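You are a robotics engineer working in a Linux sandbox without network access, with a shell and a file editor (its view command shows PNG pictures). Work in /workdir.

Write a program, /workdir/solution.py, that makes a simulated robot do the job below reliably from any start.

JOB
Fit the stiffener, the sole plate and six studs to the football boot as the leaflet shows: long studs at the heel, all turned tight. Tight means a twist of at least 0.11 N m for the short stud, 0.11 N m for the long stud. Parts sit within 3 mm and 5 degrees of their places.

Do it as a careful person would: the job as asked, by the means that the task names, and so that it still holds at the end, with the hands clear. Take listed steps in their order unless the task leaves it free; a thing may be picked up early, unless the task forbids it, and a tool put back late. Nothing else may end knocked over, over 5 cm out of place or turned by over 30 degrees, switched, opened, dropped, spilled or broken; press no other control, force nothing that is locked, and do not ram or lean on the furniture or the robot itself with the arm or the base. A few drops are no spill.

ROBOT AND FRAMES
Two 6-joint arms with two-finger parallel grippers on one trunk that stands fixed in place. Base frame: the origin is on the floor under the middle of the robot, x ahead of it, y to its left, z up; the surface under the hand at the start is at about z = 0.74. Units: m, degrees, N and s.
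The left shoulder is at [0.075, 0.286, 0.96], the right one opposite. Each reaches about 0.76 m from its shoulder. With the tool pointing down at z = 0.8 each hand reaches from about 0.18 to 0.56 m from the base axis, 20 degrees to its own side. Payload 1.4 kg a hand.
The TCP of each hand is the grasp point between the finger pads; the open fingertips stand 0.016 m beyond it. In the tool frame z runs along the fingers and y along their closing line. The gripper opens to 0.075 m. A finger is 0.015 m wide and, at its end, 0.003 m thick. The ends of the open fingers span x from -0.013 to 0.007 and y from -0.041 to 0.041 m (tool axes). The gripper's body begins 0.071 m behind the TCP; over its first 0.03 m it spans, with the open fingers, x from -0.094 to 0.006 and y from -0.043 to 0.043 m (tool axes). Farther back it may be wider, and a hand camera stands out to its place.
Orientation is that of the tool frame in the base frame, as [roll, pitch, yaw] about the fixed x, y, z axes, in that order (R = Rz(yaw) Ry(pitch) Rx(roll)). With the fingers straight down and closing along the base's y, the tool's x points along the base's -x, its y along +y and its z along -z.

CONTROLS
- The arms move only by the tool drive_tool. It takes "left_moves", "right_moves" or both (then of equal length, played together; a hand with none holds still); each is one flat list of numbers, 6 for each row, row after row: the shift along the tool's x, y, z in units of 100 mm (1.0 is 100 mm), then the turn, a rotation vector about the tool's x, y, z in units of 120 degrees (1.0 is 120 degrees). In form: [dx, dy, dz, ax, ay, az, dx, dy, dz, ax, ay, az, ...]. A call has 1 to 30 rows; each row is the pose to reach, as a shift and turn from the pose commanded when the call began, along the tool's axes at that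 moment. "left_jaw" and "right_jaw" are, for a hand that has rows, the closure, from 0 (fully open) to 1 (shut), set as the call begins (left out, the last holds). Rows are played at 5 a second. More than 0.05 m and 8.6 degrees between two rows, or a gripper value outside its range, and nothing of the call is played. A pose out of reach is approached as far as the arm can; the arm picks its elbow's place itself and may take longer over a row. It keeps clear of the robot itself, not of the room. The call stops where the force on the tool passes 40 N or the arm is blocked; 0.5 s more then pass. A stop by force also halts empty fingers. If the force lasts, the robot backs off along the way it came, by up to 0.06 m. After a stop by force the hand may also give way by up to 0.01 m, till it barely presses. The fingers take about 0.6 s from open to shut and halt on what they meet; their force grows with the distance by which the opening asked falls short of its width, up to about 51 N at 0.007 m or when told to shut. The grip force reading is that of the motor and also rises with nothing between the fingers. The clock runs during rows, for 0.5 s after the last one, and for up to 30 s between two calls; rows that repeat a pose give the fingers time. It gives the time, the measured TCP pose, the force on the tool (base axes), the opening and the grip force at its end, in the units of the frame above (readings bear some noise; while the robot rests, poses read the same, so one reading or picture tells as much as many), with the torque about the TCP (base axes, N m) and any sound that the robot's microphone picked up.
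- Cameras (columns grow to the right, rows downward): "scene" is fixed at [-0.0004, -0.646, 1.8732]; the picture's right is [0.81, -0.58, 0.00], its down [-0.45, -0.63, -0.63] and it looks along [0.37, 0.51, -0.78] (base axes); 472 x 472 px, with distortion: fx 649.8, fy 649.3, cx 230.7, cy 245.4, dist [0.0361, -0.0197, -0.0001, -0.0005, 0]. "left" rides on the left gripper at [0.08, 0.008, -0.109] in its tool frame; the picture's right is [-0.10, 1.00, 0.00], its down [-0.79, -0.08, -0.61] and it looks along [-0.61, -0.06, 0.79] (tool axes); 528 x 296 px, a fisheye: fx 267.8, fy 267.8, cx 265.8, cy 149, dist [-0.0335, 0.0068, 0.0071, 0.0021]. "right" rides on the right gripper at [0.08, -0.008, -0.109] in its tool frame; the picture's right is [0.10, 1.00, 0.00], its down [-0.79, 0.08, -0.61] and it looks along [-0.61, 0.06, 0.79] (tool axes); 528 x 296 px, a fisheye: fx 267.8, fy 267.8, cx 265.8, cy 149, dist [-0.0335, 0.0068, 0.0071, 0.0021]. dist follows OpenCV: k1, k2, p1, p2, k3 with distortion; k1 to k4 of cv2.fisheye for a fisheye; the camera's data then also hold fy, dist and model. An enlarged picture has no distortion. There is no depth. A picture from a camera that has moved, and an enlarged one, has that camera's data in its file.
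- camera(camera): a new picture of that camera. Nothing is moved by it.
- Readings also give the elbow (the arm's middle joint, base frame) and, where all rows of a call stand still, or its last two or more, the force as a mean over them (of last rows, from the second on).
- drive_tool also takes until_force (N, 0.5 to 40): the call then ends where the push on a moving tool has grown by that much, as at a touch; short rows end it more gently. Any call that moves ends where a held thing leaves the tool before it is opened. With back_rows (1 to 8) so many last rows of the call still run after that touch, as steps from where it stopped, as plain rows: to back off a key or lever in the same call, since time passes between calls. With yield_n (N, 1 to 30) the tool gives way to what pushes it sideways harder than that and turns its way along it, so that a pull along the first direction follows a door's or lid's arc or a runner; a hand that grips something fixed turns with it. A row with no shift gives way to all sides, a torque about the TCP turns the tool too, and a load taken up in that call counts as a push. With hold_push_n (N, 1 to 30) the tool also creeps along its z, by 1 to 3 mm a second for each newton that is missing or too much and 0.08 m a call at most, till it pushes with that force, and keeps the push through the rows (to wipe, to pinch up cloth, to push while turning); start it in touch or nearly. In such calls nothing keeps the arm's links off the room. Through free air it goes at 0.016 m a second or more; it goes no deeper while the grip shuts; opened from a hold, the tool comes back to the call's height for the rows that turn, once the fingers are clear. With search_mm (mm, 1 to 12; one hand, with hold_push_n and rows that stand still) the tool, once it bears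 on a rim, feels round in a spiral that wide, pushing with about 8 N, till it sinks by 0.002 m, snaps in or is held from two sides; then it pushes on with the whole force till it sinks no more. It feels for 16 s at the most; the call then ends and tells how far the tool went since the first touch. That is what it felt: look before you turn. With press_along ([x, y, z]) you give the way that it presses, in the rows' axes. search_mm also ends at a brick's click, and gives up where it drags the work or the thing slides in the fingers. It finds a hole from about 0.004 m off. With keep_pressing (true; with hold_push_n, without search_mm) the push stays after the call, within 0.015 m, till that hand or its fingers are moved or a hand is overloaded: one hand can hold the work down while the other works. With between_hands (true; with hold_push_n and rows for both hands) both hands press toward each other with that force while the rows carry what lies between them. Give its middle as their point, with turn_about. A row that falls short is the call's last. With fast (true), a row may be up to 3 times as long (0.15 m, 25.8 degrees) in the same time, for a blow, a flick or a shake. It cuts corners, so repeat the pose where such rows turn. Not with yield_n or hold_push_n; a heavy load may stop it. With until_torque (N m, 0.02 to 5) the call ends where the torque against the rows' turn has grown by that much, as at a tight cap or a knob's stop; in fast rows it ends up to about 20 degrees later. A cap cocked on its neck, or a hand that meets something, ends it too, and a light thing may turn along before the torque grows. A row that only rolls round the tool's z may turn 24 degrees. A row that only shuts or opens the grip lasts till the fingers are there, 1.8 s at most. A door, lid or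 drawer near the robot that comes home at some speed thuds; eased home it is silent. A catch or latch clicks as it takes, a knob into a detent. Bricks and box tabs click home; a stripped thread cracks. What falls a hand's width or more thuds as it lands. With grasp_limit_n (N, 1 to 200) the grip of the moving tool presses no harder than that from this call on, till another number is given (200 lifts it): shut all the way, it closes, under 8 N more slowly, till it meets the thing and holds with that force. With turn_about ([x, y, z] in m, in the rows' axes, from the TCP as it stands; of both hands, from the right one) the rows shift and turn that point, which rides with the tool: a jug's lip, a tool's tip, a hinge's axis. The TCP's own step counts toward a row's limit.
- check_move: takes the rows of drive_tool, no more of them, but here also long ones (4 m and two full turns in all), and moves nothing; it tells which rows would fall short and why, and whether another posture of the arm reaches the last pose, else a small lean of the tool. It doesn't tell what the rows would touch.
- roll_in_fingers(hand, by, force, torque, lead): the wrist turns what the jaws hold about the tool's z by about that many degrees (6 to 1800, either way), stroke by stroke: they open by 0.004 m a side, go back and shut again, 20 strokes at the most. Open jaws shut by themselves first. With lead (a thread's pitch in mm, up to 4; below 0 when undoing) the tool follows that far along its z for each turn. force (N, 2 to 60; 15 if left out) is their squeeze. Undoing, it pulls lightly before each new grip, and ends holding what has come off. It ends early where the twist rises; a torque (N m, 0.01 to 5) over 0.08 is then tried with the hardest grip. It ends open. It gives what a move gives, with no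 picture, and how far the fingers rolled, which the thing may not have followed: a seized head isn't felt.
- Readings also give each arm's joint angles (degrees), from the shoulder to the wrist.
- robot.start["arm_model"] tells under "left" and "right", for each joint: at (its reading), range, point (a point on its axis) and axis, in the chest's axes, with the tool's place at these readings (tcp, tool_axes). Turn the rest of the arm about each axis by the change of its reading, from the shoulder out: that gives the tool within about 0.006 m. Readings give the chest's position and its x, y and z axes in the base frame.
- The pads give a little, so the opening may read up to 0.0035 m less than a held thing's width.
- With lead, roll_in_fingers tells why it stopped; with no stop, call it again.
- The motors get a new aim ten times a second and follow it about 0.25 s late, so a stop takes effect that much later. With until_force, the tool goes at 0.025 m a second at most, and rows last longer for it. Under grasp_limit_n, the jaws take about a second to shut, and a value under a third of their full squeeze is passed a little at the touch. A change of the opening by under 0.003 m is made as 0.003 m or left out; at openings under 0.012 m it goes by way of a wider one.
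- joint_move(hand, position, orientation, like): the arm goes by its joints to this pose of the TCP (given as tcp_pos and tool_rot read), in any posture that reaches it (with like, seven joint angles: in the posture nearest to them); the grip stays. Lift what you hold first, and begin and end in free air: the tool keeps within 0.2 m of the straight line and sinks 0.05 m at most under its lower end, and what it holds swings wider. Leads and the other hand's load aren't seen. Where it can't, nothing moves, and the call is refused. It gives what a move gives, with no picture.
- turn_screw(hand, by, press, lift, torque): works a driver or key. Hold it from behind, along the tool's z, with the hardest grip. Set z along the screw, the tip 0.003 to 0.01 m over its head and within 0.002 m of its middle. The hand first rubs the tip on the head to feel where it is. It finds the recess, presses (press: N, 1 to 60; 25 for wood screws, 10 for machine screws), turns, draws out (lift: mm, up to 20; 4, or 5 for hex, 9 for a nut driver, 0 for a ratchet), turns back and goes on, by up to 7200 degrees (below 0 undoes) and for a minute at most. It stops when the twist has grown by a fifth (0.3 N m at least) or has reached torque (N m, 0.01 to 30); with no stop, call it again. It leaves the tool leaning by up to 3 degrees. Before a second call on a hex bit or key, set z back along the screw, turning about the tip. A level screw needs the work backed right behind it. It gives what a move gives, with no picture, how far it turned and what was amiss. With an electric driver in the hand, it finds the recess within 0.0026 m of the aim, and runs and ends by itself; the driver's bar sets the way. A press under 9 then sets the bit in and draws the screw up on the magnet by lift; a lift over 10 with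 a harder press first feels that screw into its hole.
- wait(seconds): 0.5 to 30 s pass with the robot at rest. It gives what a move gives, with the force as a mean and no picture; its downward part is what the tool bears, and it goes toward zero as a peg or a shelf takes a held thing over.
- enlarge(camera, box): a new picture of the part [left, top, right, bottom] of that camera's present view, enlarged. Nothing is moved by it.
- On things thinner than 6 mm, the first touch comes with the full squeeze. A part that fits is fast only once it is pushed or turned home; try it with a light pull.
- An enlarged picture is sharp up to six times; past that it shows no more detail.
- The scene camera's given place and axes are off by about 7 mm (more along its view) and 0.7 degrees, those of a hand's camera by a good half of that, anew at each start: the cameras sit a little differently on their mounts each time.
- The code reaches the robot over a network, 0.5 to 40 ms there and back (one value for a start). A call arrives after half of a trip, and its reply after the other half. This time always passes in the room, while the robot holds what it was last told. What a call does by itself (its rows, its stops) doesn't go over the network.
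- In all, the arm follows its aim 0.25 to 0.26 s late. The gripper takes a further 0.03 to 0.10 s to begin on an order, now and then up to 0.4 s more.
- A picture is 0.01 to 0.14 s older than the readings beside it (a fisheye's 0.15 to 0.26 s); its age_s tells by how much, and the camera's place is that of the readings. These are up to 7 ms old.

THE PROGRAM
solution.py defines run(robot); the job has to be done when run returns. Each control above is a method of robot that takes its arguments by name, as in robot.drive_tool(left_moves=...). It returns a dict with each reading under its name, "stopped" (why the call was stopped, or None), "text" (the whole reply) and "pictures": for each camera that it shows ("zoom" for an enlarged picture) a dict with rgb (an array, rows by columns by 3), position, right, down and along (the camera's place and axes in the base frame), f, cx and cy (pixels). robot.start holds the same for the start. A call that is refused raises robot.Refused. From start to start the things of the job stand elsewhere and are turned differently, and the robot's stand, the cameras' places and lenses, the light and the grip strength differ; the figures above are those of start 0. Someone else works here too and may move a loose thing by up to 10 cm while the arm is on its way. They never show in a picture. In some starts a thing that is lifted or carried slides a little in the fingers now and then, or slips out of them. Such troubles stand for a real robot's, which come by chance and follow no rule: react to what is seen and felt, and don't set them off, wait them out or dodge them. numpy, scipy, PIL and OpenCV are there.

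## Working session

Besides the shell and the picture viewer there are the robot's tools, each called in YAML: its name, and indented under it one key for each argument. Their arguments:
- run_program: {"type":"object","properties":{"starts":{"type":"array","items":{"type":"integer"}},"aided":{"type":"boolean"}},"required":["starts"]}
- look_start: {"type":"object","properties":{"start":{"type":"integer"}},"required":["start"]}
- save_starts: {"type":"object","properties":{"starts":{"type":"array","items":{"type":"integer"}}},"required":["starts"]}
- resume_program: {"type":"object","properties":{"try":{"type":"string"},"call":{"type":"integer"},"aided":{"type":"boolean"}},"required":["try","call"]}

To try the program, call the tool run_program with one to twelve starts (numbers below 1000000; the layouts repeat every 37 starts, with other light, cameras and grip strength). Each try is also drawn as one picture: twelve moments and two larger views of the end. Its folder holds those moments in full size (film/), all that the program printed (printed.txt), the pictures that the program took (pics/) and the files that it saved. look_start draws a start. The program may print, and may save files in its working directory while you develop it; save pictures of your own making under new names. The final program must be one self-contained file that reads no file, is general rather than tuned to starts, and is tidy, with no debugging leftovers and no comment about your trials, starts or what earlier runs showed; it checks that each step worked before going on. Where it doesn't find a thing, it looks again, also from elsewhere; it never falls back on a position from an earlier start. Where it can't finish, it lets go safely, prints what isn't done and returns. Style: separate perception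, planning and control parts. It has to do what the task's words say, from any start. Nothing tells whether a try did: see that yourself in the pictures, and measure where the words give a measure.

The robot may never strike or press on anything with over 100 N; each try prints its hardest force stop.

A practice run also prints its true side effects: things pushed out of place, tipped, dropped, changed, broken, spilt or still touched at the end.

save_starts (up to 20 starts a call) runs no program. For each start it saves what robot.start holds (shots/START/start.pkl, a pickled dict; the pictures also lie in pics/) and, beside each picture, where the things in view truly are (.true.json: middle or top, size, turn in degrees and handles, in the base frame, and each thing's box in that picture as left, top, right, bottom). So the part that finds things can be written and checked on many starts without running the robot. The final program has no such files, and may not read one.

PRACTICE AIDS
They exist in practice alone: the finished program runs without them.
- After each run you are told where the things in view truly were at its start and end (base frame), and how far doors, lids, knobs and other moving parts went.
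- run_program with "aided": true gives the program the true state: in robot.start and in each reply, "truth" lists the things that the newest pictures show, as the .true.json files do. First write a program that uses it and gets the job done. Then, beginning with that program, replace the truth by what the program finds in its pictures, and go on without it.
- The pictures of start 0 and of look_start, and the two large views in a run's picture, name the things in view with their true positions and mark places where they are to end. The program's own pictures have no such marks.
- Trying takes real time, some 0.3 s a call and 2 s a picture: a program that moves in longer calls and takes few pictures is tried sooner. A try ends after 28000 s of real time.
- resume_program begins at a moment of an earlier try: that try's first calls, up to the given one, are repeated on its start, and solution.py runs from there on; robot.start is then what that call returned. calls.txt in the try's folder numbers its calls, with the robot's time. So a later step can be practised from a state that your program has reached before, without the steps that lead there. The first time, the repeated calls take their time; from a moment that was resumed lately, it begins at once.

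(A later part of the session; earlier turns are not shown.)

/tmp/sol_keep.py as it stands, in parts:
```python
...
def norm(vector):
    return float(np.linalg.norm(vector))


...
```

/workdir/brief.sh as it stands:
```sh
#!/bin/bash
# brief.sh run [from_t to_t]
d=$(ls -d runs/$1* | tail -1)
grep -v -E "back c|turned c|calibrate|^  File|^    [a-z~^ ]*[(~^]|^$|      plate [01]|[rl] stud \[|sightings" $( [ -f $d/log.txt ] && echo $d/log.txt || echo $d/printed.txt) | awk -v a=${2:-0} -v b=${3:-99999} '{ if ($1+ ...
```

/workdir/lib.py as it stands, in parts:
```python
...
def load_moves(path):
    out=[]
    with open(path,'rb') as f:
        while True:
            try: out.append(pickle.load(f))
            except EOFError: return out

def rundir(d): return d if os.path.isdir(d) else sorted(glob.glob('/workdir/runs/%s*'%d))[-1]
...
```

```bash
cd /workdir && cat src/c_perception.py
```

```text
# ====================================================================== perception
# A model is a function of the eye's place (in the thing's frame) that lists the thing's edges.
# The shade of an edge is higher on its inner side, to the left of its tangents.

Edge = namedtuple("Edge", "points tangents shade weight")
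Sighting = namedtuple("Sighting", "pose information support count")


def _log(rgb, channel):
    return 60 * np.log(rgb[..., channel] + 20)


def shade_green(rgb):
    return _log(rgb, 1)


def shade_white(rgb):
    return _log(rgb, 0)


def shade_dark(rgb):
    return -0.75 * (_log(rgb, 0) + _log(rgb, 1))


def shade_red(rgb):
    return _log(rgb, 0) - _log(rgb, 1)


def shade_orange(rgb):
    return 1.5 * (_log(rgb, 0) - _log(rgb, 1))


def shade_brass(rgb):
    return 2 * (_log(rgb, 1) - _log(rgb, 2))


def shade_blue(rgb):
    return 1.5 * (_log(rgb, 2) - _log(rgb, 1)) + 0.5 * (rgb[..., 2] - rgb[..., 1])


def shade_steel(rgb):
    return _log(rgb, 2)


def shade_wood(rgb):
    return _log(rgb, 0) - _log(rgb, 2)


def _above(value, threshold, width):
    return np.clip((value - threshold) / width + 0.5, 0, 1)


def is_red(rgb):
    return _above(shade_red(rgb), 30, 12) * _above(shade_wood(rgb), 25, 12)


def is_blue(rgb):
    return _above(_log(rgb, 2) - _log(rgb, 1), 21, 8) * _above(-shade_wood(rgb), 35, 16) * _above(rgb[..., 2], 70, 30)


def is_white(rgb):
    return _above(shade_red(rgb), -11, 8) * _above(-shade_wood(rgb), -12, 6) * _above(rgb[..., 1], 135, 50)


def is_wood(rgb):
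    return _above(shade_wood(rgb), 7, 8) * _above(-shade_red(rgb), -34, 10) * _above(rgb[..., 0], 100, 40)


def joined(parts, shade, weight):
    return Edge(np.vstack([p[0] for p in parts]), np.vstack([p[1] for p in parts]), shade, weight)


def only(contour, keep):
    return contour[0][keep], contour[1][keep]


def boot_model(eye, pocket=True):
    rim = along_contour(at_height(SOLE_OUTLINE, 0), 6 * MM)
    inserts = [INSERT.moved(shift(*hole)).outline(eye, 2 * MM) for hole in HOLES]
    edges = [Edge(*only(rim, ~faces_eye(*rim, eye)), shade_red, 0.3), joined(inserts, shade_brass, 0.6)]
    if pocket:
        floor = along_contour(rounded_box(45.2, 12.95, 0.1, 0) * MM + POCKET, 3 * MM)
        lip = along_contour(rounded_box(46.1, 14.15, 0.1, 2) * MM + POCKET, 3 * MM)

        def inside(points, z, half):
            spot = points + (eye - points) * ((z - points[:, 2]) / (eye[2] - points[:, 2]))[:, None]
            return (np.abs(spot - POCKET)[:, :2] < np.array(half) * MM).all(1)

        edges.append(joined([only(floor, inside(floor[0], 0, (46.1, 14.15))),
                             only(lip, inside(lip[0], POCKET[2], (45.2, 12.95)))], shade_green, 1.0))
    return edges


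def stiffener_model(eye):
    return [joined([FLANGE.outline(eye, 2 * MM, [RIB]), RIB.outline(eye, 2 * MM, [FLANGE])], shade_blue, 1.0)]


def stiffened_boot_model(eye):
    return unhidden(boot_model(eye, pocket=False), eye, [RIB.moved(shift(*POCKET))])


def plate_model(eye):
    rim = along_contour(at_height(PLATE_OUTLINE, 4.6 * MM), 5 * MM)
    rim = only(rim, ~faces_eye(*rim, eye))
    slot = along_contour(rounded_box(37.6, 6.95, 2, 4.6) * MM + [POCKET[0], 0, 0], 4 * MM)
    slot = only(slot, faces_eye(*slot, eye))
    washers = [along_contour(ring(11 * MM, PLATE_TOP, 72, hole), 3 * MM) for hole in HOLES]
    edges = [Edge(*rim, shade_white, 0.3), Edge(*slot, shade_dark, 0.1), joined(washers, shade_dark, 1.0)]
    return unhidden(edges, eye, LUGS)


def block_model(eye):
    return [Edge(*BLOCK.outline(eye, 4 * MM), shade_wood, 1.0)]


def stud_model(heel, hexagon=True, thread=False):
    flange, prism, tip = stud_solids(heel)
    shade = shade_dark if heel else shade_orange

    def model(eye):
        foot = tip.outline(eye, 1.2 * MM)
        near = (foot[0][:, 2] < tip.corners[:, 2].min() + 0.1 * MM)
        edges = [Edge(*flange.outline(eye, 1.2 * MM, [prism, tip] + [STUD_THREAD] * thread), shade, 1.0),
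                 Edge(*only(foot, near), shade_steel, 0.4)]
        if hexagon:
            edges.append(Edge(*prism.outline(eye, 1.0 * MM, [flange, tip]), shade, 1.0))
        return edges

    return model


def finger_model(gap):
    lines = [((4.5, 0.1, 15.86), (-4, 0.1, 15.86), 8), ((-7, 0.1, 14.18), (-19.5, 0.1, 0.18), 8),
             ((5.5, 6.66, -5), (5.5, 3.46, 13), 10), ((5.9, 2.1, 15.5), (5.9, 1.4, 15.5), 4)]
    parts = []
    for side in (-1, 1):
        for start, end, count in lines:
            points = np.linspace(start, end, count) * MM + [0, gap / 2, 0]
            tangent = np.subtract(end, start) / norm(np.subtract(end, start))
            parts.append((points * [1, side, 1], np.tile(tangent * [side, 1, side], (count, 1))))
    return lambda eye: [joined(parts, shade_dark, 1.0)]


def placed(model, frame):
    """The model as a part, at that frame, of a larger thing."""
    back = inverse(frame)
    return lambda eye: [Edge(carry(frame, e.points), e.tangents @ frame[:3, :3].T, e.shade, e.weight)
                        for e in model(carry(back, eye))]


def together(*models):
    return lambda eye: [edge for model in models for edge in model(eye)]


def unhidden(edges, eye, solids):
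    result = []
    for edge in edges:
        seen = np.ones(len(edge.points), bool)
        for solid in solids:
            seen &= ~solid.meets_rays(eye, edge.points, 0.5 * MM, reach=0.995)
        if seen.any():
            result.append(Edge(edge.points[seen], edge.tangents[seen], edge.shade, edge.weight))
    return result


def studs_at(frames):
    """The bodies of studs, given as pairs of a frame and whether the stud is a long one."""
    return [solid.moved(frame) for frame, heel in frames for solid in stud_solids(heel)]


def stocked_block_model(stock):
    """The block with its studs; stock tells for each filled seat whether the stud is a long one."""
    studs = [(shift(*BLOCK_SEATS[seat], BLOCK_TOP), heel) for seat, heel in stock.items()]
    bodies = [studs_at([stud]) for stud in studs]
    models = [placed(stud_model(heel, hexagon=False), frame) for frame, heel in studs] + [block_model]
    return lambda eye: [edge for k, model in enumerate(models)
                        for edge in unhidden(model(eye), eye, sum(bodies[:k] + bodies[k + 1:], []))]


# A thing is found by its colour within its outline, at that height over its frame, but for the marks.
Thing = namedtuple("Thing", "name model colour outline marks level height period")
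_POCKET_MARK = rounded_box(45, 13, 1, 0) * MM + POCKET
BOOT = Thing("boot", boot_model, is_red, at_height(SOLE_OUTLINE, 0), [_POCKET_MARK], SOLE_Z, 0.0, 360)
STIFFENER = Thing("stiffener", stiffener_model, is_blue, rounded_box(45, 14, 4, 5) * MM, [], TABLE_Z, 5 * MM, 180)
PLATE = Thing("sole plate", plate_model, is_white, at_height(PLATE_OUTLINE, PLATE_TOP),
              [ring(9 * MM, 0, 12, hole) for hole in HOLES] + [rounded_box(36, 6, 1, 0) * MM + POCKET],
              TABLE_Z, PLATE_TOP, 360)
STUD_BLOCK = Thing("stud block", block_model, is_wood, rounded_box(75, 50, 1, 18) * MM, [], TABLE_Z, BLOCK_TOP, 180)


class View:
    """A picture with its lens."""

    def __init__(self, picture):
        self.rgb = picture["rgb"].astype(np.float32)
        self.focal = np.array([picture["f"], picture.get("fy", picture["f"])])
        self.centre = np.array([picture["cx"], picture["cy"]]) - 0.5
        self.fisheye = picture["dist"] if picture.get("model") == "fisheye" else None
        self.size = np.array(self.rgb.shape[1::-1])

    def pixels(self, points):
        """Where points of the camera's frame lie in the picture."""
        if self.fisheye is None:
            return points[..., :2] / np.maximum(points[..., 2:], 1e-3) * self.focal + self.centre
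        off = np.linalg.norm(points[..., :2], axis=-1, keepdims=True) + 1e-12
        angle = np.arctan2(off, points[..., 2:])
        bent = angle * np.polyval(np.r_[self.fisheye[::-1], 1], np.minimum(angle, 1.3) ** 2)
        return points[..., :2] / off * bent * self.focal + self.centre

    def pixels_per_mm(self, points):
        depth = points[:, 2] if self.fisheye is None else np.linalg.norm(points, axis=1)
        return self.focal[0] * MM / np.maximum(depth, 0.05)

    def shows(self, pixels):
        return ((pixels > 2) & (pixels < self.size - 3)).all(-1)

    def project(self, frame, edge):
        """An edge's points in view, their pixels, outward normals and scale."""
        points = carry(frame, edge.points)
        pixels = self.pixels(points)
        ahead = self.pixels(carry(frame, edge.points + edge.tangents * 1e-4)) - pixels
        normals = ahead[:, ::-1] * [-1, 1] / (np.linalg.norm(ahead, axis=1, keepdims=True) + 1e-12)
        seen = self.shows(pixels) & (points[:, 2] > 0.02)
        return edge.points[seen], pixels[seen], normals[seen], self.pixels_per_mm(points[seen])


def sample(image, pixels):
    pixels = pixels.astype(np.float32)
    return cv2.remap(image, pixels[..., 0], pixels[..., 1], cv2.INTER_LINEAR, borderMode=cv2.BORDER_REPLICATE)


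def nearest_steps(view, shade, pixels, normals, reach):
    """Seeks along each normal, up to reach pixels, the place where the shade falls."""
    way = np.arange(-int(reach.max() + 5), int(reach.max() + 5) + 0.1, 0.5)
    line = pixels[:, None] + normals[:, None] * way[:, None]
    beside = normals[:, None, ::-1] * [1, -1]
    profile = shade(sum(sample(view.rgb, line + k * beside) for k in (-1, 0, 1)) / 3)
    fall = -2 * gaussian_filter1d(profile, 2, order=1, axis=1, mode="nearest")
    peak = np.zeros(fall.shape, bool)
    peak[:, 1:-1] = (fall[:, 1:-1] >= fall[:, :-2]) & (fall[:, 1:-1] > fall[:, 2:])
    merit = np.where(peak & (np.abs(way) <= reach[:, None]), fall * np.exp(-0.5 * (way / reach[:, None]) ** 2), 0)
    best, rows = np.clip(merit.argmax(1), 1, len(way) - 2), np.arange(len(pixels))
    before, at, after = fall[rows, best - 1], fall[rows, best], fall[rows, best + 1]
    offset = way[best] + 0.25 * (before - after) / np.minimum(before - 2 * at + after, -1e-6)
    return pixels + normals * offset[:, None], (merit[rows, best] > 0) & (at > 2.0)


def visible_edges(model, frame, blockers):
    back = inverse(frame)
    return unhidden(model(back[:3, 3]), back[:3, 3], [solid.moved(back) for solid in blockers])


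def slide(views, frame, model, blockers, reach_mm, turn=0.0):
    """Shifts the thing in its own plane, and turns it, to where its edges meet the picture's."""
    edges = visible_edges(model, frame, blockers)
    if not edges:
        return frame
    step = max(0.6, reach_mm / 9)
    ticks = np.arange(-round(reach_mm / step), round(reach_mm / step) + 1) * step * MM
    grid = np.array([(x, y, 0) for x in ticks for y in ticks])
    arm = max(np.linalg.norm(edge.points[:, :2], axis=1).max() for edge in edges)
    count = int(np.ceil(np.radians(turn) * arm / (1.5 * step * MM)))
    yaws = np.linspace(-turn, turn, 2 * count + 1) if count else [0.0]
    score = np.zeros((len(yaws), len(grid)))
    for view in views:
        blur = max(1.0, 0.6 * step * view.pixels_per_mm(frame[None, :3, 3])[0])
        slopes = {}
        for edge in edges:
            if edge.shade not in slopes:
                smooth = cv2.GaussianBlur(edge.shade(view.rgb), (0, 0), blur)
                slopes[edge.shade] = np.dstack(np.gradient(smooth * blur)[::-1])
            for k, yaw in enumerate(yaws):
                points, _, normals, _ = view.project(frame @ pose(rot_z(yaw)), edge)
                if len(points):
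                    pixels = view.pixels(carry(frame, grid[:, None] + points @ rot_z(yaw).T))
                    fall = -(sample(slopes[edge.shade], pixels) * normals).sum(-1)
                    score[k] += np.sqrt(edge.weight) * (np.clip(fall, -2, 8) * view.shows(pixels)).sum(1)
    k, j = np.unravel_index(score.argmax(), score.shape)
    return frame @ level(grid[j], yaws[k])


def slide_across(views, frame, model, blockers, reach_mm):
    """Shifts the thing across the line of sight to where its edges meet the picture's."""
    ahead = frame[:3, 3] / norm(frame[:3, 3])
    right = np.cross([0, 1, 0], ahead) / norm(np.cross([0, 1, 0], ahead))
    facing = pose(np.array([right, np.cross(ahead, right), ahead]).T, frame[:3, 3])
    within = inverse(facing) @ frame
    return slide(views, facing, placed(model, within), blockers, reach_mm) @ within


def align(views, frame, model, blockers, spread, reaches=(3, 2, 1.3, 0.8, 0.6)):
    """Fits the thing's pose in the camera's frame; spread says how far (mm, degrees) it may be from frame."""
    prior = np.diag(1 / np.r_[np.array(spread[:3]) * MM, np.radians(spread[3:])] ** 2)
    guess = inverse(frame)
    for reach in reaches:
        matches, sought = [], 0
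        for edge in visible_edges(model, frame, blockers):
            for view in views:
                points, pixels, normals, scale = view.project(frame, edge)
                sought += len(points)
                if len(points):
                    found, good = nearest_steps(view, edge.shade, pixels, normals, np.clip(reach * scale, 1.5, 60))
                    weights = edge.weight * np.minimum(1, scale[good] / 3) ** 2
                    matches.append((view, points[good], found[good], normals[good] / scale[good, None], weights))
        if sum(len(match[1]) for match in matches) < 6:
            return Sighting(frame, prior, 0.0, 0)

        def misfit(trial):
            return np.concatenate([((view.pixels(carry(trial, points)) - found) * normals).sum(1)
                                   for view, points, found, normals, _ in matches])

        weights = np.concatenate([match[4] for match in matches]) / max(0.25, 0.4 * reach) ** 2
        for _ in range(3):
            errors = misfit(frame)
            slope = np.array([misfit(frame @ from_twist(d)) - errors for d in np.eye(6) * 1e-6]).T / 1e-6
            robust = weights / (1 + (errors / max(0.2, 0.4 * reach)) ** 2) ** 2
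            information = slope.T @ (slope * robust[:, None])
            pull = slope.T @ (robust * errors) + prior @ to_twist(guess @ frame)
            frame = frame @ from_twist(-np.linalg.solve(information + prior, pull))
    pixel = np.concatenate([np.linalg.norm(match[3], axis=1) for match in matches])
    close = int((np.abs(misfit(frame)) < np.maximum(0.4, pixel)).sum())
    return Sighting(frame, information + prior, close / sought, close)


def fingers_in(views, seat, gap):
    """Sights the fingertips; seat is about where the tool is in the camera's frame."""
    model, sightings = finger_model(gap), []
    for depth in (0, -7 * MM, 7 * MM):
        frame = shift(z=depth) @ seat
        facing = pose(position=carry(frame, FINGER_CORNER))
        within = inverse(facing) @ frame
        frame = slide(views, facing, placed(model, within), [], 11) @ within
        sightings.append(align(views, frame, model, [], (6, 6, 6, 0.5, 0.5, 0.5), (4, 3, 2, 1.3, 0.8, 0.5)))
        if sightings[-1].support > 0.9:
            break
    return max(sightings, key=lambda sighting: sighting.support)


def hexagon_turn(views, frame, heel, blockers):
    """The turn about its axis at which a stud's hexagon fits the pictures best."""
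    flange, prism, tip = stud_solids(heel)
    shade = shade_dark if heel else shade_orange
    angles = np.arange(0, 60, 2.5)
    score = np.zeros(len(angles))
    for view in views:
        blur = max(1.0, 0.2 * view.pixels_per_mm(frame[None, :3, 3])[0])
        slopes = np.dstack(np.gradient(cv2.GaussianBlur(shade(view.rgb), (0, 0), blur) * blur)[::-1])
        for k, angle in enumerate(angles):
            turned = frame @ pose(rot_z(angle))
            model = lambda eye: [Edge(*prism.outline(eye, 0.4 * MM, [flange, tip]), shade, 1.0)]
            for edge in visible_edges(model, turned, blockers):
                _, pixels, normals, _ = view.project(turned, edge)
                if len(pixels):
                    score[k] += np.clip(-(sample(slopes, pixels[None])[0] * normals).sum(1), 0, 10).sum()
    return angles[score.argmax()]


def stock_in(view, frame):
    """Which seats of the block hold a stud, and whether it is a long, dark one."""
    eye, stock = inverse(frame)[:3, 3], {}
    for seat, place in enumerate(at_height(BLOCK_SEATS, BLOCK_TOP)):
        toward = np.degrees(np.arctan2(*(eye - place)[1::-1]))
        stud, wood = (np.median(sample(view.rgb, view.pixels(carry(frame, place + np.array(
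            [rot_z(toward + turn) @ [radius, 0, z] for turn in range(-40, 41, 10)]) * MM))[None])[0], 0)
            for radius, z in ((7.5, 3.5), (15, 0)))
        if shade_wood(stud) - shade_wood(wood) > 28:
            stock[seat] = False
        elif shade_white(stud) - shade_white(wood) < -45:
            stock[seat] = True
    return stock


def stencil(thing, yaw, cell):
    """Weights that are positive on the thing and negative round it and on its marks."""
    half = int((np.linalg.norm(thing.outline[:, :2], axis=1).max() + 16 * MM) / cell)

    def filled(polygons):
        image = np.zeros((2 * half + 1, 2 * half + 1), np.uint8)
        for polygon in polygons:
            corners = ((polygon @ rot_z(yaw).T)[:, 1::-1] / cell + half) * 16
            cv2.fillPoly(image, [corners.round().astype(np.int32)], 1, shift=4)
        return image

    body, marks = filled([thing.outline]), filled(thing.marks)
    round_it = cv2.dilate(body, np.ones((3, 3), np.uint8), iterations=int(14 * MM / cell)) - body
    share = 0.4 * bool(thing.marks)
    inside = body & ~marks
    return (inside / inside.sum() - (1 - share) * round_it / round_it.sum()
            - share * marks / max(1, marks.sum())).astype(np.float32)


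def likely_poses(view, camera, blockers, thing, centre, half, count=3, cell=3 * MM):
    """The best matches of the thing's colour and outline in a square of the plane in which it lies."""
    ticks = np.arange(-half, half, cell)
    grid = np.stack(np.meshgrid(centre[0] + ticks, centre[1] + ticks, [thing.level + thing.height], indexing="ij"), -1)
    points = carry(inverse(camera), grid[:, :, 0])
    pixels = view.pixels(points)
    seen = view.shows(pixels) & (points[..., 2] > 0.03)
    for solid in blockers:
        seen[seen] &= ~solid.meets_rays(np.zeros(3), points[seen], 2 * MM)
    mask = np.where(seen, thing.colour(sample(view.rgb, pixels)), 0.25).astype(np.float32)
    yaws = np.arange(0, thing.period, 5.0)
    scores = np.array([cv2.filter2D(mask - 0.25, -1, stencil(thing, yaw, cell), borderType=cv2.BORDER_CONSTANT)
                       for yaw in yaws])
    found = []
    for _ in range(count):
        k, i, j = np.unravel_index(scores.argmax(), scores.shape)
        if scores[k, i, j] < 0.3:
            break
        found.append(level([*grid[i, j, 0, :2], thing.level], yaws[k]))
        near = int(40 * MM / cell)
        scores[np.abs(wrap(yaws - yaws[k], thing.period)) <= 90, max(0, i - near):i + near, max(0, j - near):j + near] = 0
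    return found


def relative(part, base, eye, depth_error):
    """The part's sighting in the frame of the base's, both seen from the eye, with the doubts of both."""
    back = inverse(part.pose) @ base.pose
    turn, lever = back[:3, :3], np.cross(np.eye(3), back[:3, 3])
    transfer = np.block([[turn, lever @ turn], [np.zeros((3, 3)), turn]])
    ray = np.r_[carry(inverse(part.pose), eye) * depth_error, 0, 0, 0]
    spread = (np.linalg.inv(part.information) + transfer @ np.linalg.inv(base.information) @ transfer.T
              + np.outer(ray, ray) + np.diag(np.r_[[0.1 * MM] * 3, np.radians([0.1] * 3)] ** 2))
    return part._replace(pose=inverse(back), information=np.linalg.inv(spread))


def fused(sightings):
    """One pose from sightings of the same thing in the same frame."""
    first = sightings[0].pose
    pull = sum(s.information @ to_twist(inverse(first) @ s.pose) for s in sightings)
    return first @ from_twist(np.linalg.solve(sum(s.information for s in sightings) + np.eye(6), pull))
```

```bash
cd /workdir && grep -n "CHECKPOINT\|Trouble" runs/039_start24/log.txt | head -40; ./brief.sh 039_start24 | awk '/CHECKPOINT step3/{p=1} p' | head -120
```

```text
27:CHECKPOINT step1 77
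59:CHECKPOINT step2 131
79:CHECKPOINT step3 170
90:CHECKPOINT held0 190
120:Trouble: a stud has slid in the fingers.
128:    raise Trouble("a stud has slid in the fingers")
131:Trouble: the right arm was stopped (stopped in row 7 (right hand): the force on the tool passed its limit at 40 N (the readings are from after the stop); the commanded pose is now the measured one).
142:Trouble: the right arm was stopped (stopped in row 6 (right hand): the force on the tool passed its limit at 40 N (the readings are from after the stop); the commanded pose is now the measured one).
165:CHECKPOINT held0 265
314:Trouble: a stud doesn't take in its thread.
322:    raise Trouble("a stud doesn't take in its thread")
325:CHECKPOINT held0 510
343:Trouble: a stud has slid in the fingers.
351:    raise Trouble("a stud has slid in the fingers")
354:CHECKPOINT held0 547
503:Trouble: a stud doesn't take in its thread.
511:    raise Trouble("a stud doesn't take in its thread")
CHECKPOINT step3 170
  198  175   o087 r spot stud block [ 490.2  -284.04  737.17] yaw 122.7 tilt 0.8 0.97 129
  198  176 stock {0: True, 1: False, 2: False, 3: True, 4: False, 5: False}
  202  179   o089 r stud block [ 490.99 -284.48  735.47] yaw 122.4 tilt 0.8 0.93 615
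  202  180   o090 r hex [ 442.71 -255.64  754.08] yaw 159.9 tilt 0.8 0.00 0
  202  180 transfer 5 40 -20.084 39 hex 37.5
  206  183   o092 r stud block [ 491.62 -283.41  734.38] yaw 122.4 tilt 0.8 0.95 508
  206  183 approach (-0.0 -0.7 5.1 | 0.0 0.0 0.2) 40.2098
  213  188   o094 r stud block [ 491.69 -283.61  734.65] yaw 122.4 tilt 0.8 0.95 442
  213  188 approach (-0.9 0.4 -0.3 | 0.0 0.0 0.3) 40.1533
  215  189 gap 0.0131
CHECKPOINT held0 190
  225  194 held (1.6 0.4 12.3 | -1.0 -1.9 127.3) slid (-0.5 0.8 1.6 | -1.4 0.7 -1.1)
  235  201 held (-0.9 1.2 8.3 | 0.5 -1.1 127.1) slid (0.2 1.1 1.6 | -0.7 -0.0 -1.5)
  239  205 held (-0.4 -0.1 7.5 | 0.3 -0.8 126.9) slid (-0.2 1.3 1.4 | -0.7 0.0 -1.6)
  249  212 held (-0.3 0.8 8.0 | 0.4 -1.0 126.9) slid (-0.5 1.0 1.2 | -0.7 0.1 -1.6)
  252  214 pressed model (-0.4 0.5 2.1 | 0.4 0.2 128.8)
  258  217 pulled 0.7397
  258  220 held (-0.5 -0.2 3.4 | 4.8 -3.7 97.3) slid (-0.0 0.4 0.9 | 0.1 -5.3 -1.5)
Trouble: a stud has slid in the fingers.
    self.start_stud(hole)
    if corner_of(arm.tool)[2] - height < 0.003 and is_started(inverse(seat) @ self.sight_held_stud(hole)):
    raise Trouble("a stud has slid in the fingers")
  258  220 snapshot o106 0.0749 0.0131
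Trouble: the right arm was stopped (stopped in row 7 (right hand): the force on the tool passed its limit at 40 N (the readings are from after the stop); the commanded po
    self.play(aims + aims[-1:] * hold, gap, **options)
    _play(self, aims, gap, **options)
    raise Stopped("the %s arm was stopped (%s)" % (self.side, cause))
  263  227 snapshot o107 0.0749 0.0128
Trouble: the right arm was stopped (stopped in row 6 (right hand): the force on the tool passed its limit at 40 N (the readings are from after the stop); the commanded po
    self.play(aims + aims[-1:] * hold, gap, **options)
    _play(self, aims, gap, **options)
    raise Stopped("the %s arm was stopped (%s)" % (self.side, cause))
  267  234 snapshot o108 0.0749 0.0
  285  247   o109 r spot stud block [ 488.82 -286.63  735.61] yaw 122.5 tilt 1.0 0.98 131
  285  248 stock {0: True, 1: False, 2: False, 3: True, 4: False}
  287  251   o110 r spot stud block [ 490.29 -285.54  736.17] yaw 122.6 tilt 0.9 0.98 131
  287  252 stock {0: True, 1: False, 2: False, 3: True, 4: False}
  291  255   o112 r stud block [ 491.07 -284.28  735.07] yaw 122.3 tilt 0.8 0.93 448
  291  256   o113 r hex [ 485.09 -228.71  752.93] yaw 157.3 tilt 0.8 0.00 0
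  291  256 transfer 4 40 37.2955 39 hex 35.0
  295  259   o115 r stud block [ 491.61 -284.09  735.23] yaw 122.3 tilt 0.7 0.92 400
  295  259 approach (1.9 -1.0 6.3 | 0.0 0.0 -0.1) 40.5883
  298  263   o117 r stud block [ 490.98 -283.94  734.63] yaw 122.2 tilt 0.7 0.93 385
  298  263 approach (0.3 -0.5 0.5 | 0.0 0.0 -0.2) 40.0783
  300  264 gap 0.0131
CHECKPOINT held0 265
  309  269 held (-1.5 4.3 23.2 | 1.5 -2.0 127.2) slid (-1.1 0.7 1.3 | -0.2 0.5 -1.4)
  316  276 held (-2.9 7.5 18.3 | -0.3 -1.4 127.5) slid (-0.9 0.9 1.8 | -0.5 1.5 -1.0)
  325  284 held (-4.3 9.0 18.3 | -0.1 -0.8 128.5) slid (-1.3 1.2 1.6 | -0.3 1.9 -0.1)
  332  291 held (-4.4 9.0 18.2 | -0.1 -0.9 128.0) slid (-1.3 1.3 1.7 | -0.4 1.8 -0.5)
  339  298 held (-4.4 8.9 18.2 | -0.1 -1.0 127.5) slid (-1.3 1.3 1.7 | -0.5 1.8 -1.1)
  346  305 held (-4.4 8.9 18.2 | -0.1 -1.1 127.8) slid (-1.4 1.2 1.7 | -0.5 1.8 -0.7)
  353  312 held (-4.4 8.9 18.2 | -0.3 -1.0 128.3) slid (-1.3 1.3 1.7 | -0.5 1.9 -0.3)
  364  319 pressed model (-5.7 12.7 16.7 | 2.6 -1.5 128.6)
  369  322 pulled 10.3438
  373  325 held (-5.2 5.7 19.6 | 0.2 -2.3 126.9) slid (-1.1 1.3 1.3 | -0.7 1.8 -1.9)
  385  334 held (-3.8 8.8 18.2 | 0.8 -1.1 127.6) slid (-1.1 1.2 1.6 | -0.1 2.1 -1.3)
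  392  341 held (-3.7 8.8 18.2 | 0.8 -1.3 127.7) slid (-1.1 1.3 1.5 | -0.3 2.1 -1.2)
  399  348 held (-3.7 8.8 18.3 | 0.6 -1.2 127.5) slid (-1.1 1.3 1.6 | -0.3 2.2 -1.3)
  406  355 held (-3.7 8.8 18.3 | 0.5 -1.2 127.6) slid (-1.1 1.3 1.6 | -0.3 2.3 -1.2)
  412  362 held (-3.7 8.8 18.2 | 0.5 -1.3 127.8) slid (-1.1 1.3 1.5 | -0.4 2.2 -1.1)
  420  369 held (-3.7 8.8 18.2 | 0.5 -1.1 128.0) slid (-1.1 1.3 1.6 | -0.2 2.3 -0.9)
  436  379 pressed model (-4.6 13.1 16.9 | 3.8 -2.0 129.0)
  441  382 pulled 11.104
  446  385 held (-2.7 4.5 23.1 | -0.2 -0.8 127.1) slid (-1.6 1.3 1.1 | -0.1 2.3 -1.5)
  461  397 held (-3.7 8.5 18.0 | -1.7 0.5 129.3) slid (-1.2 1.1 1.8 | -0.5 3.4 0.4)
  474  407 held (-4.8 10.3 17.9 | -0.8 1.0 129.7) slid (-1.4 1.5 1.8 | -0.4 3.1 0.5)
  481  414 held (-4.8 10.3 17.9 | -0.2 0.9 129.7) slid (-1.4 1.4 1.8 | -0.3 2.7 0.5)
  488  421 held (-4.8 10.3 17.9 | -0.5 0.9 128.7) slid (-1.4 1.4 1.8 | -0.4 2.9 -0.5)
  495  428 held (-4.8 10.3 17.9 | -0.8 0.9 128.5) slid (-1.4 1.4 1.9 | -0.5 3.1 -0.7)
  502  435 held (-4.8 10.3 17.9 | -0.8 0.9 128.7) slid (-1.4 1.4 1.9 | -0.5 3.1 -0.5)
  512  442 pressed model (-5.5 14.0 16.2 | 3.3 -0.3 129.2)
  517  445 pulled 10.7991
  521  448 held (-3.4 7.0 19.8 | -0.6 -1.0 128.6) slid (-1.0 1.5 1.1 | -0.1 2.7 -0.1)
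  530  456 held (-3.9 9.3 17.9 | -1.1 -0.1 127.0) slid (-1.4 1.8 1.9 | 0.1 3.2 -1.9)
  537  463 held (-4.0 9.2 17.9 | -1.2 -0.3 127.5) slid (-1.4 1.3 1.9 | -0.2 3.2 -1.6)
  544  470 held (-4.1 9.1 18.0 | -1.4 -0.2 127.5) slid (-1.4 1.4 1.9 | -0.2 3.3 -1.5)
  551  477 held (-4.2 9.1 17.9 | -1.1 -0.4 128.2) slid (-1.4 1.4 1.9 | -0.3 3.1 -0.9)
  558  484 held (-4.2 9.0 17.9 | -1.1 -0.4 127.0) slid (-1.4 1.5 1.9 | -0.2 3.1 -2.1)
  565  491 held (-4.2 9.0 17.9 | -1.3 -0.3 127.3) slid (-1.4 1.5 1.9 | -0.3 3.2 -1.8)
  576  498 pressed model (-5.5 13.7 15.8 | 3.0 -2.0 129.2)
  581  501 pulled 7.3196
Trouble: a stud doesn't take in its thread.
    self.start_stud(hole)
    raise Trouble("a stud doesn't take in its thread")
  581  501 snapshot o174 0.0749 0.0131
CHECKPOINT held0 510
  602  514 held (0.6 2.8 23.2 | -2.4 0.2 126.4) slid (-1.3 1.4 2.2 | -0.3 3.5 -1.9)
  620  525 held (-6.1 6.7 18.3 | -1.1 1.9 129.9) slid (-1.3 1.7 2.1 | 0.2 3.6 0.3)
  637  538 held (-1.1 8.7 17.8 | -5.2 4.3 129.5) slid (-1.8 1.1 2.4 | -0.5 7.7 -0.4)
Trouble: a stud has slid in the fingers.
    arm.lower(self.aim_stud(hole) + 0.003)
    miss = np.r_[HOLES[hole], INSERT_TOP] - carry(self.sight_held_stud(hole), tip)
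    raise Trouble("a stud has slid in the fingers")
  637  538 snapshot o182 0.0749 0.0131
CHECKPOINT held0 547
  659  551 held (0.2 7.6 18.6 | 0.8 -2.7 125.2) slid (-0.2 0.2 -0.1 | -0.8 0.6 -3.1)
  669  559 held (-1.9 9.7 18.7 | 1.2 -3.2 127.3) slid (-0.2 -0.3 0.1 | -0.9 0.6 -1.5)
  676  566 held (-1.9 9.7 18.7 | 1.2 -3.1 127.4) slid (-0.2 -0.3 0.1 | -0.8 0.6 -1.4)
  683  573 held (-1.9 9.7 18.7 | 1.1 -3.1 127.2) slid (-0.2 -0.3 0.1 | -0.8 0.7 -1.6)
  690  580 held (-1.9 9.7 18.7 | 1.1 -3.1 127.2) slid (-0.2 -0.3 0.1 | -0.9 0.7 -1.6)
  697  587 held (-1.9 9.7 18.7 | 1.2 -3.0 127.2) slid (-0.2 -0.3 0.1 | -0.8 0.7 -1.6)
  704  594 held (-1.9 9.7 18.7 | 1.1 -3.2 127.0) slid (-0.2 -0.3 0.1 | -0.9 0.7 -1.8)
  714  601 pressed model (-4.4 13.2 18.7 | 3.2 -3.2 129.0)
  719  604 pulled 10.4344
  723  607 held (-0.8 7.3 19.6 | 0.8 -3.1 126.6) slid (-0.3 0.2 -0.2 | -0.9 0.7 -1.9)
  735  616 held (-7.3 6.4 18.6 | 1.8 -1.9 128.3) slid (-0.3 0.0 -0.1 | -1.0 1.0 -1.8)
  742  623 held (-7.0 6.3 18.6 | 2.3 -1.2 129.0) slid (-0.3 0.1 0.1 | -1.0 1.1 -1.6)
  752  631 held (-4.7 9.2 18.7 | 3.0 -0.5 128.2) slid (-0.0 0.4 -0.0 | -1.1 1.1 -2.5)
  759  638 held (-4.6 9.1 18.7 | 3.1 -0.2 128.5) slid (-0.0 0.3 -0.0 | -1.0 1.2 -2.3)
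  766  645 held (-4.6 9.0 18.7 | 2.9 -0.3 128.6) slid (-0.0 0.4 -0.0 | -1.1 1.2 -2.2)
  773  652 held (-4.6 9.0 18.7 | 2.9 -0.1 128.5) slid (-0.0 0.4 -0.0 | -1.0 1.3 -2.3)
  783  659 pressed model (-5.7 10.7 18.5 | 5.7 0.3 131.3)
  788  662 pulled 12.8682
  792  665 held (-2.0 7.4 18.5 | -0.0 -2.9 125.9) slid (-0.1 0.4 0.0 | -1.1 1.3 -2.7)
  802  673 held (-2.5 8.6 18.5 | 0.5 -2.5 127.5) slid (-0.3 -0.3 0.2 | -1.0 1.3 -1.5)
  809  680 held (-2.6 8.5 18.5 | 0.5 -2.5 127.0) slid (-0.1 0.8 0.1 | -0.9 1.3 -2.0)
  816  687 held (-2.7 8.4 18.5 | 0.5 -2.5 127.6) slid (-0.2 0.2 0.1 | -0.9 1.3 -1.6)
  823  694 held (-2.8 8.4 18.5 | 0.5 -2.4 127.5) slid (-0.1 0.4 0.1 | -0.9 1.4 -1.7)
```

```bash
cd /workdir && cat runs/039_start32/printed.txt | tail -8 | cut -c1-300; grep -n -i "stop\|force" runs/039_start32/calls.txt | head; head -5 runs/039_start32/calls.txt; cat an17.py; python - <<'E'
import pickle,numpy as np
from lib import *
for r in ['039_start32','039_start18']:
    M=load_moves(r)
    for m in M:
        f=np.linalg.norm(m['force'])
        if f>25: print(r,m['t'],m['side'],m['force'],m['gap'],m['options'].keys() , len(m['aims']))
E
```

```text
All parts are fitted and tight.

1 2.8 s drive_tool
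2 6.1 s drive_tool
3 6.1 s enlarge
4 6.2 s enlarge
5 9.9 s drive_tool
from lib import *
import sys
M=load_moves(rundir(sys.argv[1])+'/moves.pkl')
t0,t1=float(sys.argv[2]),float(sys.argv[3])
prev={}
for m in M:
    c=corner_of(forward(m['side'],m['joints']))*1e3
    if t0<=m['t']<=t1:
        d=m['aims']-m['q0']; k=np.abs(d).argmax(0); peak=d[k,np.arange(6)]
        print('%5.0f %s n%2d'%(m['t'],m['side'][0],len(m['aims'])),'peak',peak,'dq',m['q']-m['q0'],'lag',m['aims'][-1]-m['q'],'dc',c-prev.get(m['side'],c),'q',m['q'].round(0))
    prev[m['side']]=cTraceback (most recent call last):
  File "<stdin>", line 4, in <module>
  File "/workdir/lib.py", line 10, in load_moves
    with open(path,'rb') as f:
         ~~~~^^^^^^^^^^^
FileNotFoundError: [Errno 2] No such file or directory: '039_start32'
```

```bash
cd /workdir && cat lib.py; python - <<'E'
from lib import *
for r in ['039_start32','039_start18']:
    M=load_moves(rundir(r)+'/moves.pkl')
    for m in M:
        f=np.linalg.norm(m['force'])
        if f>22: print(r,m['t'],m['side'],m['force'],m['gap'],list(m['options'].keys()) , len(m['aims']))
E
grep -n joint_move runs/039_start32/calls.txt; grep -n joint_move runs/039_start18/calls.txt; ls runs/039_start32 | grep -v '^o'
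```

```text
import glob,pickle,io,base64
exec(''.join(open(f).read() for f in sorted(glob.glob('/workdir/src/[a-z]_*.py'))+['/workdir/dbg.py']))
def load_ck(path):
    class U(pickle.Unpickler):
        def persistent_load(self, p):
            return None if p in('robot','big') else globals()[p[2:]]
    return U(open(path,'rb')).load()[0]
def load_moves(path):
    out=[]
    with open(path,'rb') as f:
        while True:
            try: out.append(pickle.load(f))
            except EOFError: return out

def rundir(d): return d if os.path.isdir(d) else sorted(glob.glob('/workdir/runs/%s*'%d))[-1]
def load_notes(d):
    out=load_moves(rundir(d)+'/notes.pkl')
    for n in out:
        vs=[]
        for v in n['views']:
            w=View.__new__(View); w.__dict__.update(v); w.rgb=cv2.imdecode(v['rgb'],1).astype(np.float32); vs.append(w)
        n['views']=vs
        n['blockers']=[s.moved(inverse(n['camera'])@n['tool']) for s in gripper_solids(n['gap'])]
        n['local']=inverse(n['camera'])@n['frame']
    return out
def overlay(view,frame,model,blockers=(),sc=1):
    im=cv2.resize(view.rgb.astype(np.uint8),None,fx=sc,fy=sc,interpolation=cv2.INTER_CUBIC)
    for e in visible_edges(model,frame,blockers):
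        for p in view.project(frame,e)[1]: cv2.circle(im,tuple(int(round(((v+.5)*sc-.5)*16)) for v in p),14,(0,255,0),-1,cv2.LINE_AA,4)
    return im[::-1,::-1]
124:124 137.8 s joint_move
125:125 138.5 s joint_move
169:169 188.5 s joint_move
170:170 189.2 s joint_move
6:6 8.8 s joint_move
720:720 960.5 s joint_move
721:721 961.2 s joint_move
calls.txt
ck_held0.pkl
ck_held1.pkl
ck_held2.pkl
ck_held3.pkl
ck_held4.pkl
ck_held5.pkl
ck_started0.pkl
ck_started1.pkl
ck_started2.pkl
ck_started3.pkl
ck_started4.pkl
ck_started5.pkl
ck_step1.pkl
ck_step2.pkl
ck_step3.pkl
ck_step4.pkl
ck_step5.pkl
ck_step6.pkl
ck_step7.pkl
ck_step8.pkl
ck_step9.pkl
film
film.png
log.txt
moves.pkl
notes.pkl
pics
printed.txt
solution.py
```

```bash
cd /workdir && ./brief.sh 039_start32 100 195; python an17.py 039_start32 125 142 | cut -c1-260; python - <<'E'
from lib import *
for r in ['039_start32']:
    M=load_moves(rundir(r)+'/moves.pkl')
    for m in M:
        if 120<m['t']<142 or 175<m['t']<192: print(r,m['t'],m['side'],m['force'],m['moment'],m['gap'],{k:v for k,v in m['options'].items() if 'moves' not in k} , len(m['aims']))
E
```

```text
  101   93   o049 l stiffener [573.35 298.66 775.75] yaw 62.6 tilt 1.8 1.00 96
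  101   93 hold (1.4 -0.4 -0.4 | 0.6 -0.0 -0.3)
  106   97   o051 r boot [535.05  -1.71 864.62] yaw -90.4 tilt 0.1 0.96 304
  117  100   o052 l stiffener [528.33  31.02 894.49] yaw -88.2 tilt 3.5 1.00 98
  117  100 hold (-1.1 0.1 0.6 | 0.5 0.1 0.4)
  129  107   o053 r stiffener [535.16  29.05 873.01] yaw -90.5 tilt 0.4 1.00 97
  129  108   o054 l stiffener [523.96  28.61 872.39] yaw -89.7 tilt 1.6 1.00 99
  129  110   o056 l boot [523.05  -3.83 864.58] yaw -90.0 tilt 0.5 0.93 261
  129  110 lay (0.6 0.9 9.8 | 0.8 0.0 0.4)
  132  113   o057 r stiffener [535.81  28.78 869.64] yaw -90.5 tilt 0.4 0.99 96
  132  114   o058 l stiffener [524.49  28.65 869.27] yaw -89.7 tilt 1.3 1.00 99
  132  116   o060 l boot [522.99  -3.77 864.68] yaw -90.0 tilt 0.4 0.88 238
  132  116 lay (0.9 1.4 6.4 | 0.6 0.0 0.3)
  136  118 pressed
  136  119   o061 r stiffener [535.79  29.94 862.78] yaw -90.3 tilt 0.6 0.98 94
  136  120   o062 l stiffener [523.03  28.46 862.79] yaw -89.7 tilt 1.5 0.99 98
  136  122   o064 l boot [522.69  -4.02 864.22] yaw -90.0 tilt 0.4 0.80 193
  136  122 lay (0.5 0.3 0.5 | 0.1 0.1 0.3)
  141  128   o065 r stiffener [536.14  30.41 862.48] yaw -90.2 tilt 0.4 0.99 114
  141  129   o066 l stiffener [523.55  29.01 863.72] yaw -89.6 tilt 1.1 0.98 103
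  141  131   o068 l boot [523.29  -4.26 864.86] yaw -90.1 tilt 0.4 0.98 258
  141  131 let go (0.3 0.2 0.4 | -0.3 0.1 0.5)
CHECKPOINT step2 131
  146  135   o070 l spot sole plate [381.98 281.77 738.95] yaw -111.9 tilt 0.2 0.99 299
  150  138   o072 l sole plate [380.87 279.88 738.57] yaw -111.9 tilt 0.3 0.99 336
  157  144   o074 l sole plate [381.16 281.13 738.89] yaw -111.7 tilt 0.2 0.96 214
  159  145 gap 0.0389
  161  148   o076 l sole plate [376.46 280.8  774.78] yaw -111.4 tilt 1.2 0.94 255
  161  148 hold (1.3 -0.0 -0.0 | -0.1 -0.0 0.2)
  165  152   o078 r boot [536.24  -3.01 864.22] yaw -90.5 tilt 0.2 1.00 253
  171  155   o080 l sole plate [523.57  -2.57 891.49] yaw -89.7 tilt 2.4 0.92 252
  171  155 hold (-0.0 -0.1 0.0 | -0.1 -0.0 -0.0)
  183  163   o082 r sole plate [537.62  -4.56 880.37] yaw -90.2 tilt 2.4 0.99 242
  183  163 lay (1.6 1.4 16.1 | 2.3 -0.8 0.3)
  187  165 pressed
  187  167   o084 r sole plate [535.92  -3.45 864.97] yaw -90.1 tilt 0.5 1.00 230
  187  167 lay (0.4 -0.3 0.7 | 0.6 0.0 0.3)
  192  174   o086 r sole plate [536.49  -3.21 864.53] yaw -90.4 tilt 0.1 0.91 326
  192  174 let go (0.2 0.3 0.3 | 0.0 0.0 0.1)
CHECKPOINT step3 174
  125 l n 9 peak [ 0.69  2.19  0.06 -1.89 -0.37 -0.25] dq [ 0.41 -0.    0.02 -0.28  0.   -0.  ] lag [ 0.14 -0.04  0.04 -0.25 -0.37 -0.24] dc [1.4  0.51 0.15] q [-21.  50.  57.  53. -39.  63.]
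  127 l n 4 peak [ 0.14  2.4   0.06 -1.55 -0.37 -0.25] dq [ 0.02  0.05 -0.31  0.31 -0.   -0.  ] lag [ 0.12 -0.1   0.38 -0.61 -0.36 -0.24] dc [ 0.67 -0.01  1.13] q [-21.  50.  56.  53. -39.  63.]
  129 l n 9 peak [-0.78  2.75  0.06 -0.18 -0.37 -0.25] dq [-0.35  0.05 -0.38  0.2  -0.01 -0.  ] lag [-0.23 -0.02  0.44 -0.38 -0.36 -0.25] dc [ 0.46 -0.8   1.42] q [-22.  50.  56.  53. -39.  63.]
  130 l n 4 peak [-0.23  3.16  0.06 -2.12 -0.4  -0.25] dq [ 0.03  0.38 -0.03 -0.82  0.01  0.  ] lag [-0.26 -0.19  0.09  0.25 -0.4  -0.25] dc [ 2.23 -0.85 -2.67] q [-22.  51.  56.  52. -39.  63.]
  132 l n 4 peak [-0.26 -0.26  0.06  2.32 -0.37 -0.24] dq [ 0.02 -0.02  0.05  0.56 -0.   -0.01] lag [-0.28 -0.24  0.02 -0.09 -0.37 -0.23] dc [-1.69  0.68 -0.51] q [-22.  51.  56.  53. -39.  63.]
  134 l n 7 peak [-0.03  2.41  0.06 -0.18 -0.38 -0.25] dq [ 0.07  0.82  0.06 -0.15 -0.1   0.01] lag [-0.1   1.59  0.   -0.03 -0.28 -0.26] dc [-1.55  0.1  -6.74] q [-22.  52.  56.  53. -39.  63.]
  136 l n 5 peak [-0.04  2.34  0.74  0.87  0.89 -0.26] dq [ 0.14  0.05  0.    0.13  0.   -0.01] lag [-0.12  2.29  0.73  0.74  0.89 -0.25] dc [ 0.   -0.24  0.01] q [-21.  52.  56.  53. -39.  63.]
  138 l n 3 peak [-0.12  2.29  0.73  0.74  0.89 -0.25] dq [-0.07 -0.15 -0.02 -0.05 -0.01  0.01] lag [-0.05  2.44  0.75  0.79  0.9  -0.26] dc [-0.03  0.1   0.16] q [-22.  51.  56.  53. -39.  63.]
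  140 l n 3 peak [ 0.01 -0.    0.01  0.01  0.   -0.  ] dq [0. 0. 0. 0. 0. 0.] lag [ 0.01 -0.    0.01  0.01  0.   -0.  ] dc [0. 0. 0.] q [-22.  51.  56.  53. -39.  63.]
  141 l n 6 peak [ 0.07 -5.65  0.07 -0.22 -0.41 -0.21] dq [-0.01 -4.44 -0.21  0.11  0.02  0.  ] lag [ 0.08 -1.21  0.28 -0.32 -0.43 -0.21] dc [ 5.78 -2.28 40.4 ] q [-22.  47.  56.  53. -39.  63.]
039_start32 120.9 left [-3.6, 1.0, -0.8] [0.0, 0.03, 0.06] 0.0106 {} 10
039_start32 123.0 left [2.0, 0.1, 0.4] [0.06, 0.01, 0.01] 0.0106 {} 8
039_start32 125.4 left [-2.3, 0.8, -1.1] [0.04, -0.04, -0.02] 0.0106 {} 9
039_start32 126.7 left [-8.3, 1.5, -1.8] [0.01, -0.06, 0.02] 0.0106 {} 4
039_start32 129.0 left [-2.1, 1.0, -0.1] [0.02, -0.05, -0.05] 0.0106 {} 9
039_start32 130.5 left [4.1, -2.0, 0.2] [0.04, -0.04, -0.01] 0.0106 {} 4
039_start32 131.9 left [3.6, -1.1, 0.6] [0.01, 0.02, -0.03] 0.0106 {} 4
039_start32 134.0 left [-4.9, 2.2, 1.1] [0.02, 0.02, -0.01] 0.0106 {} 7
039_start32 135.5 left [-7.5, 2.4, 2.8] [-0.07, -0.06, 0.04] 0.0106 {} 5
039_start32 137.8 left [-1.1, -0.7, 0.4] [-0.01, 0.05, 0.02] 0.0307 {} 3
039_start32 139.7 left [-0.4, -0.2, 0.1] [0.02, 0.01, 0.0] 0.0307 {} 3
039_start32 141.4 left [6.0, -1.8, 0.9] [0.01, -0.01, -0.03] 0.0307 {} 6
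039_start32 176.3 left [0.2, -1.4, -0.8] [0.04, -0.07, -0.03] 0.0389 {} 9
039_start32 178.4 left [-4.9, 4.1, -2.9] [0.06, -0.07, -0.02] 0.0389 {} 8
039_start32 180.7 left [0.9, -0.4, 0.3] [0.01, 0.07, -0.04] 0.0389 {} 9
039_start32 183.1 left [2.7, -2.2, 0.2] [0.0, 0.04, -0.02] 0.0389 {} 9
039_start32 185.1 left [-8.5, 5.9, 1.6] [-0.18, 0.05, -0.05] 0.0389 {} 7
039_start32 186.6 left [-3.3, 3.9, 3.0] [-0.25, 0.13, -0.07] 0.0389 {} 5
039_start32 188.5 left [0.7, 0.3, 0.4] [0.02, -0.01, 0.01] 0.0589 {} 3
039_start32 190.3 left [0.4, 0.3, 0.0] [0.02, 0.0, 0.01] 0.0589 {} 3
```

```bash
cd /workdir && sed -n '117,128p;164,172p' runs/039_start32/calls.txt; cat > solution.py <<'E'
def run(robot):
    r = robot.drive_tool(left_moves=[0.0]*18, left_jaw=1-0.0306/0.075)
    print(r['stopped']); print(r['text'][:900])
E
```

```text
117 134.0 s drive_tool
118 135.5 s drive_tool
119 135.6 s enlarge
120 135.6 s enlarge
121 135.6 s enlarge
122 135.7 s enlarge
123 137.1 s drive_tool
124 137.8 s joint_move
125 138.5 s joint_move
126 139.7 s drive_tool
127 141.4 s drive_tool
128 141.4 s enlarge
164 185.1 s drive_tool
165 186.6 s drive_tool
166 186.7 s enlarge
167 186.7 s enlarge
168 187.8 s drive_tool
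169 188.5 s joint_move
170 189.2 s joint_move
171 190.3 s drive_tool
172 192.1 s drive_tool
```

resume_program:
  try: "039_start32"
  call: 122

```text
start 32: the program ran to its end; ended at 137 s after 1 calls; force stops 0; side effects: none; picture: runs/040_start32/film.png
truly, at the start (base frame, m): stiffener middle [0.583, 0.3, 0.746], turned -107.0 degrees; sole plate middle [0.389, 0.283, 0.746], turned -112.0 degrees; short stud middle [0.378, -0.204, 0.763], turned -51.0 degrees; short stud middle [0.441, -0.282, 0.763], turned -51.0 degrees; short stud middle [0.417, -0.173, 0.763], turned -51.0 degrees; short stud middle [0.448, -0.212, 0.763], turned -51.0 degrees; long stud middle [0.41, -0.243, 0.765], turned -51.0 degrees; long stud middle [0.48, -0.25, 0.765], turned -51.0 degrees; stud block middle [0.429, -0.227, 0.749], turned -51.0 degrees
truly, at the end (base frame, m): stiffener middle [0.53, 0.031, 0.869], turned 90.0 degrees; sole plate middle [0.389, 0.283, 0.746], turned -112.0 degrees; short stud middle [0.378, -0.204, 0.763], turned -51.0 degrees; short stud middle [0.441, -0.282, 0.763], turned -51.0 degrees; short stud middle [0.417, -0.173, 0.763], turned -51.0 degrees; short stud middle [0.448, -0.212, 0.763], turned -51.0 degrees; long stud middle [0.41, -0.243, 0.765], turned -51.0 degrees; long stud middle [0.48, -0.25, 0.765], turned -51.0 degrees; stud block middle [0.429, -0.227, 0.749], turned -51.0 degrees; leaflet middle [0.864, -0.084, 0.873], turned -89.0 degrees
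None
t: 137.0
left_tcp_pos: [0.532, 0.0339, 0.8877]
left_tool_rot: [177.3, 43.1, 87.1]
left_force: [2.7, -0.5, 0.2]
left_mean force: [1.19, -0.16, 0.7]
left_moment: [0.0, 0.05, -0.03]
left_finger_gap: 0.0307
left_grip_force: 0.1
left_joint angles: [21.5, 51.4, 0.0, 56.0, 52.8, 50.9, -63.2]
left_elbow: [0.2709, 0.2171, 1.1249]
left hand out of reach, approached as far as the arm can: row 1 (row 1: the arm can't take that pose from this posture; short by 0.0 m and 4.0 degrees)
right_tcp_pos: [0.426, -0.0301, 0.9896]
right_tool_rot: [178.1, 37.1, -148.5]
right_force: [-0.5, 0.6, -1.1]
right_mean force: [-0.14, 0.14, -0.38]
right_moment: [-0.01, 0.04, 0.01]
right_finger_gap: 0.075
right_grip_force: 0.1
right_joint angles: [36.4, 16.0, 0.0, 89.2, 37.8, 91.0, 3.9]
right_elbow: [0.1341, -0.245, 1.214]
left joints allow a turn about the tool's z of: [50.0, -190.0]
chest position: [0.0, -0.0, 0.9601]
```

```bash
cd /workdir && cat > solution.py <<'E'
def run(robot):
    r = robot.drive_tool(left_moves=[0.0]*18, left_jaw=1-0.0589/0.075)
    print(r['stopped']); print(r['text'][:700])
E
```

```text
(no output)
```

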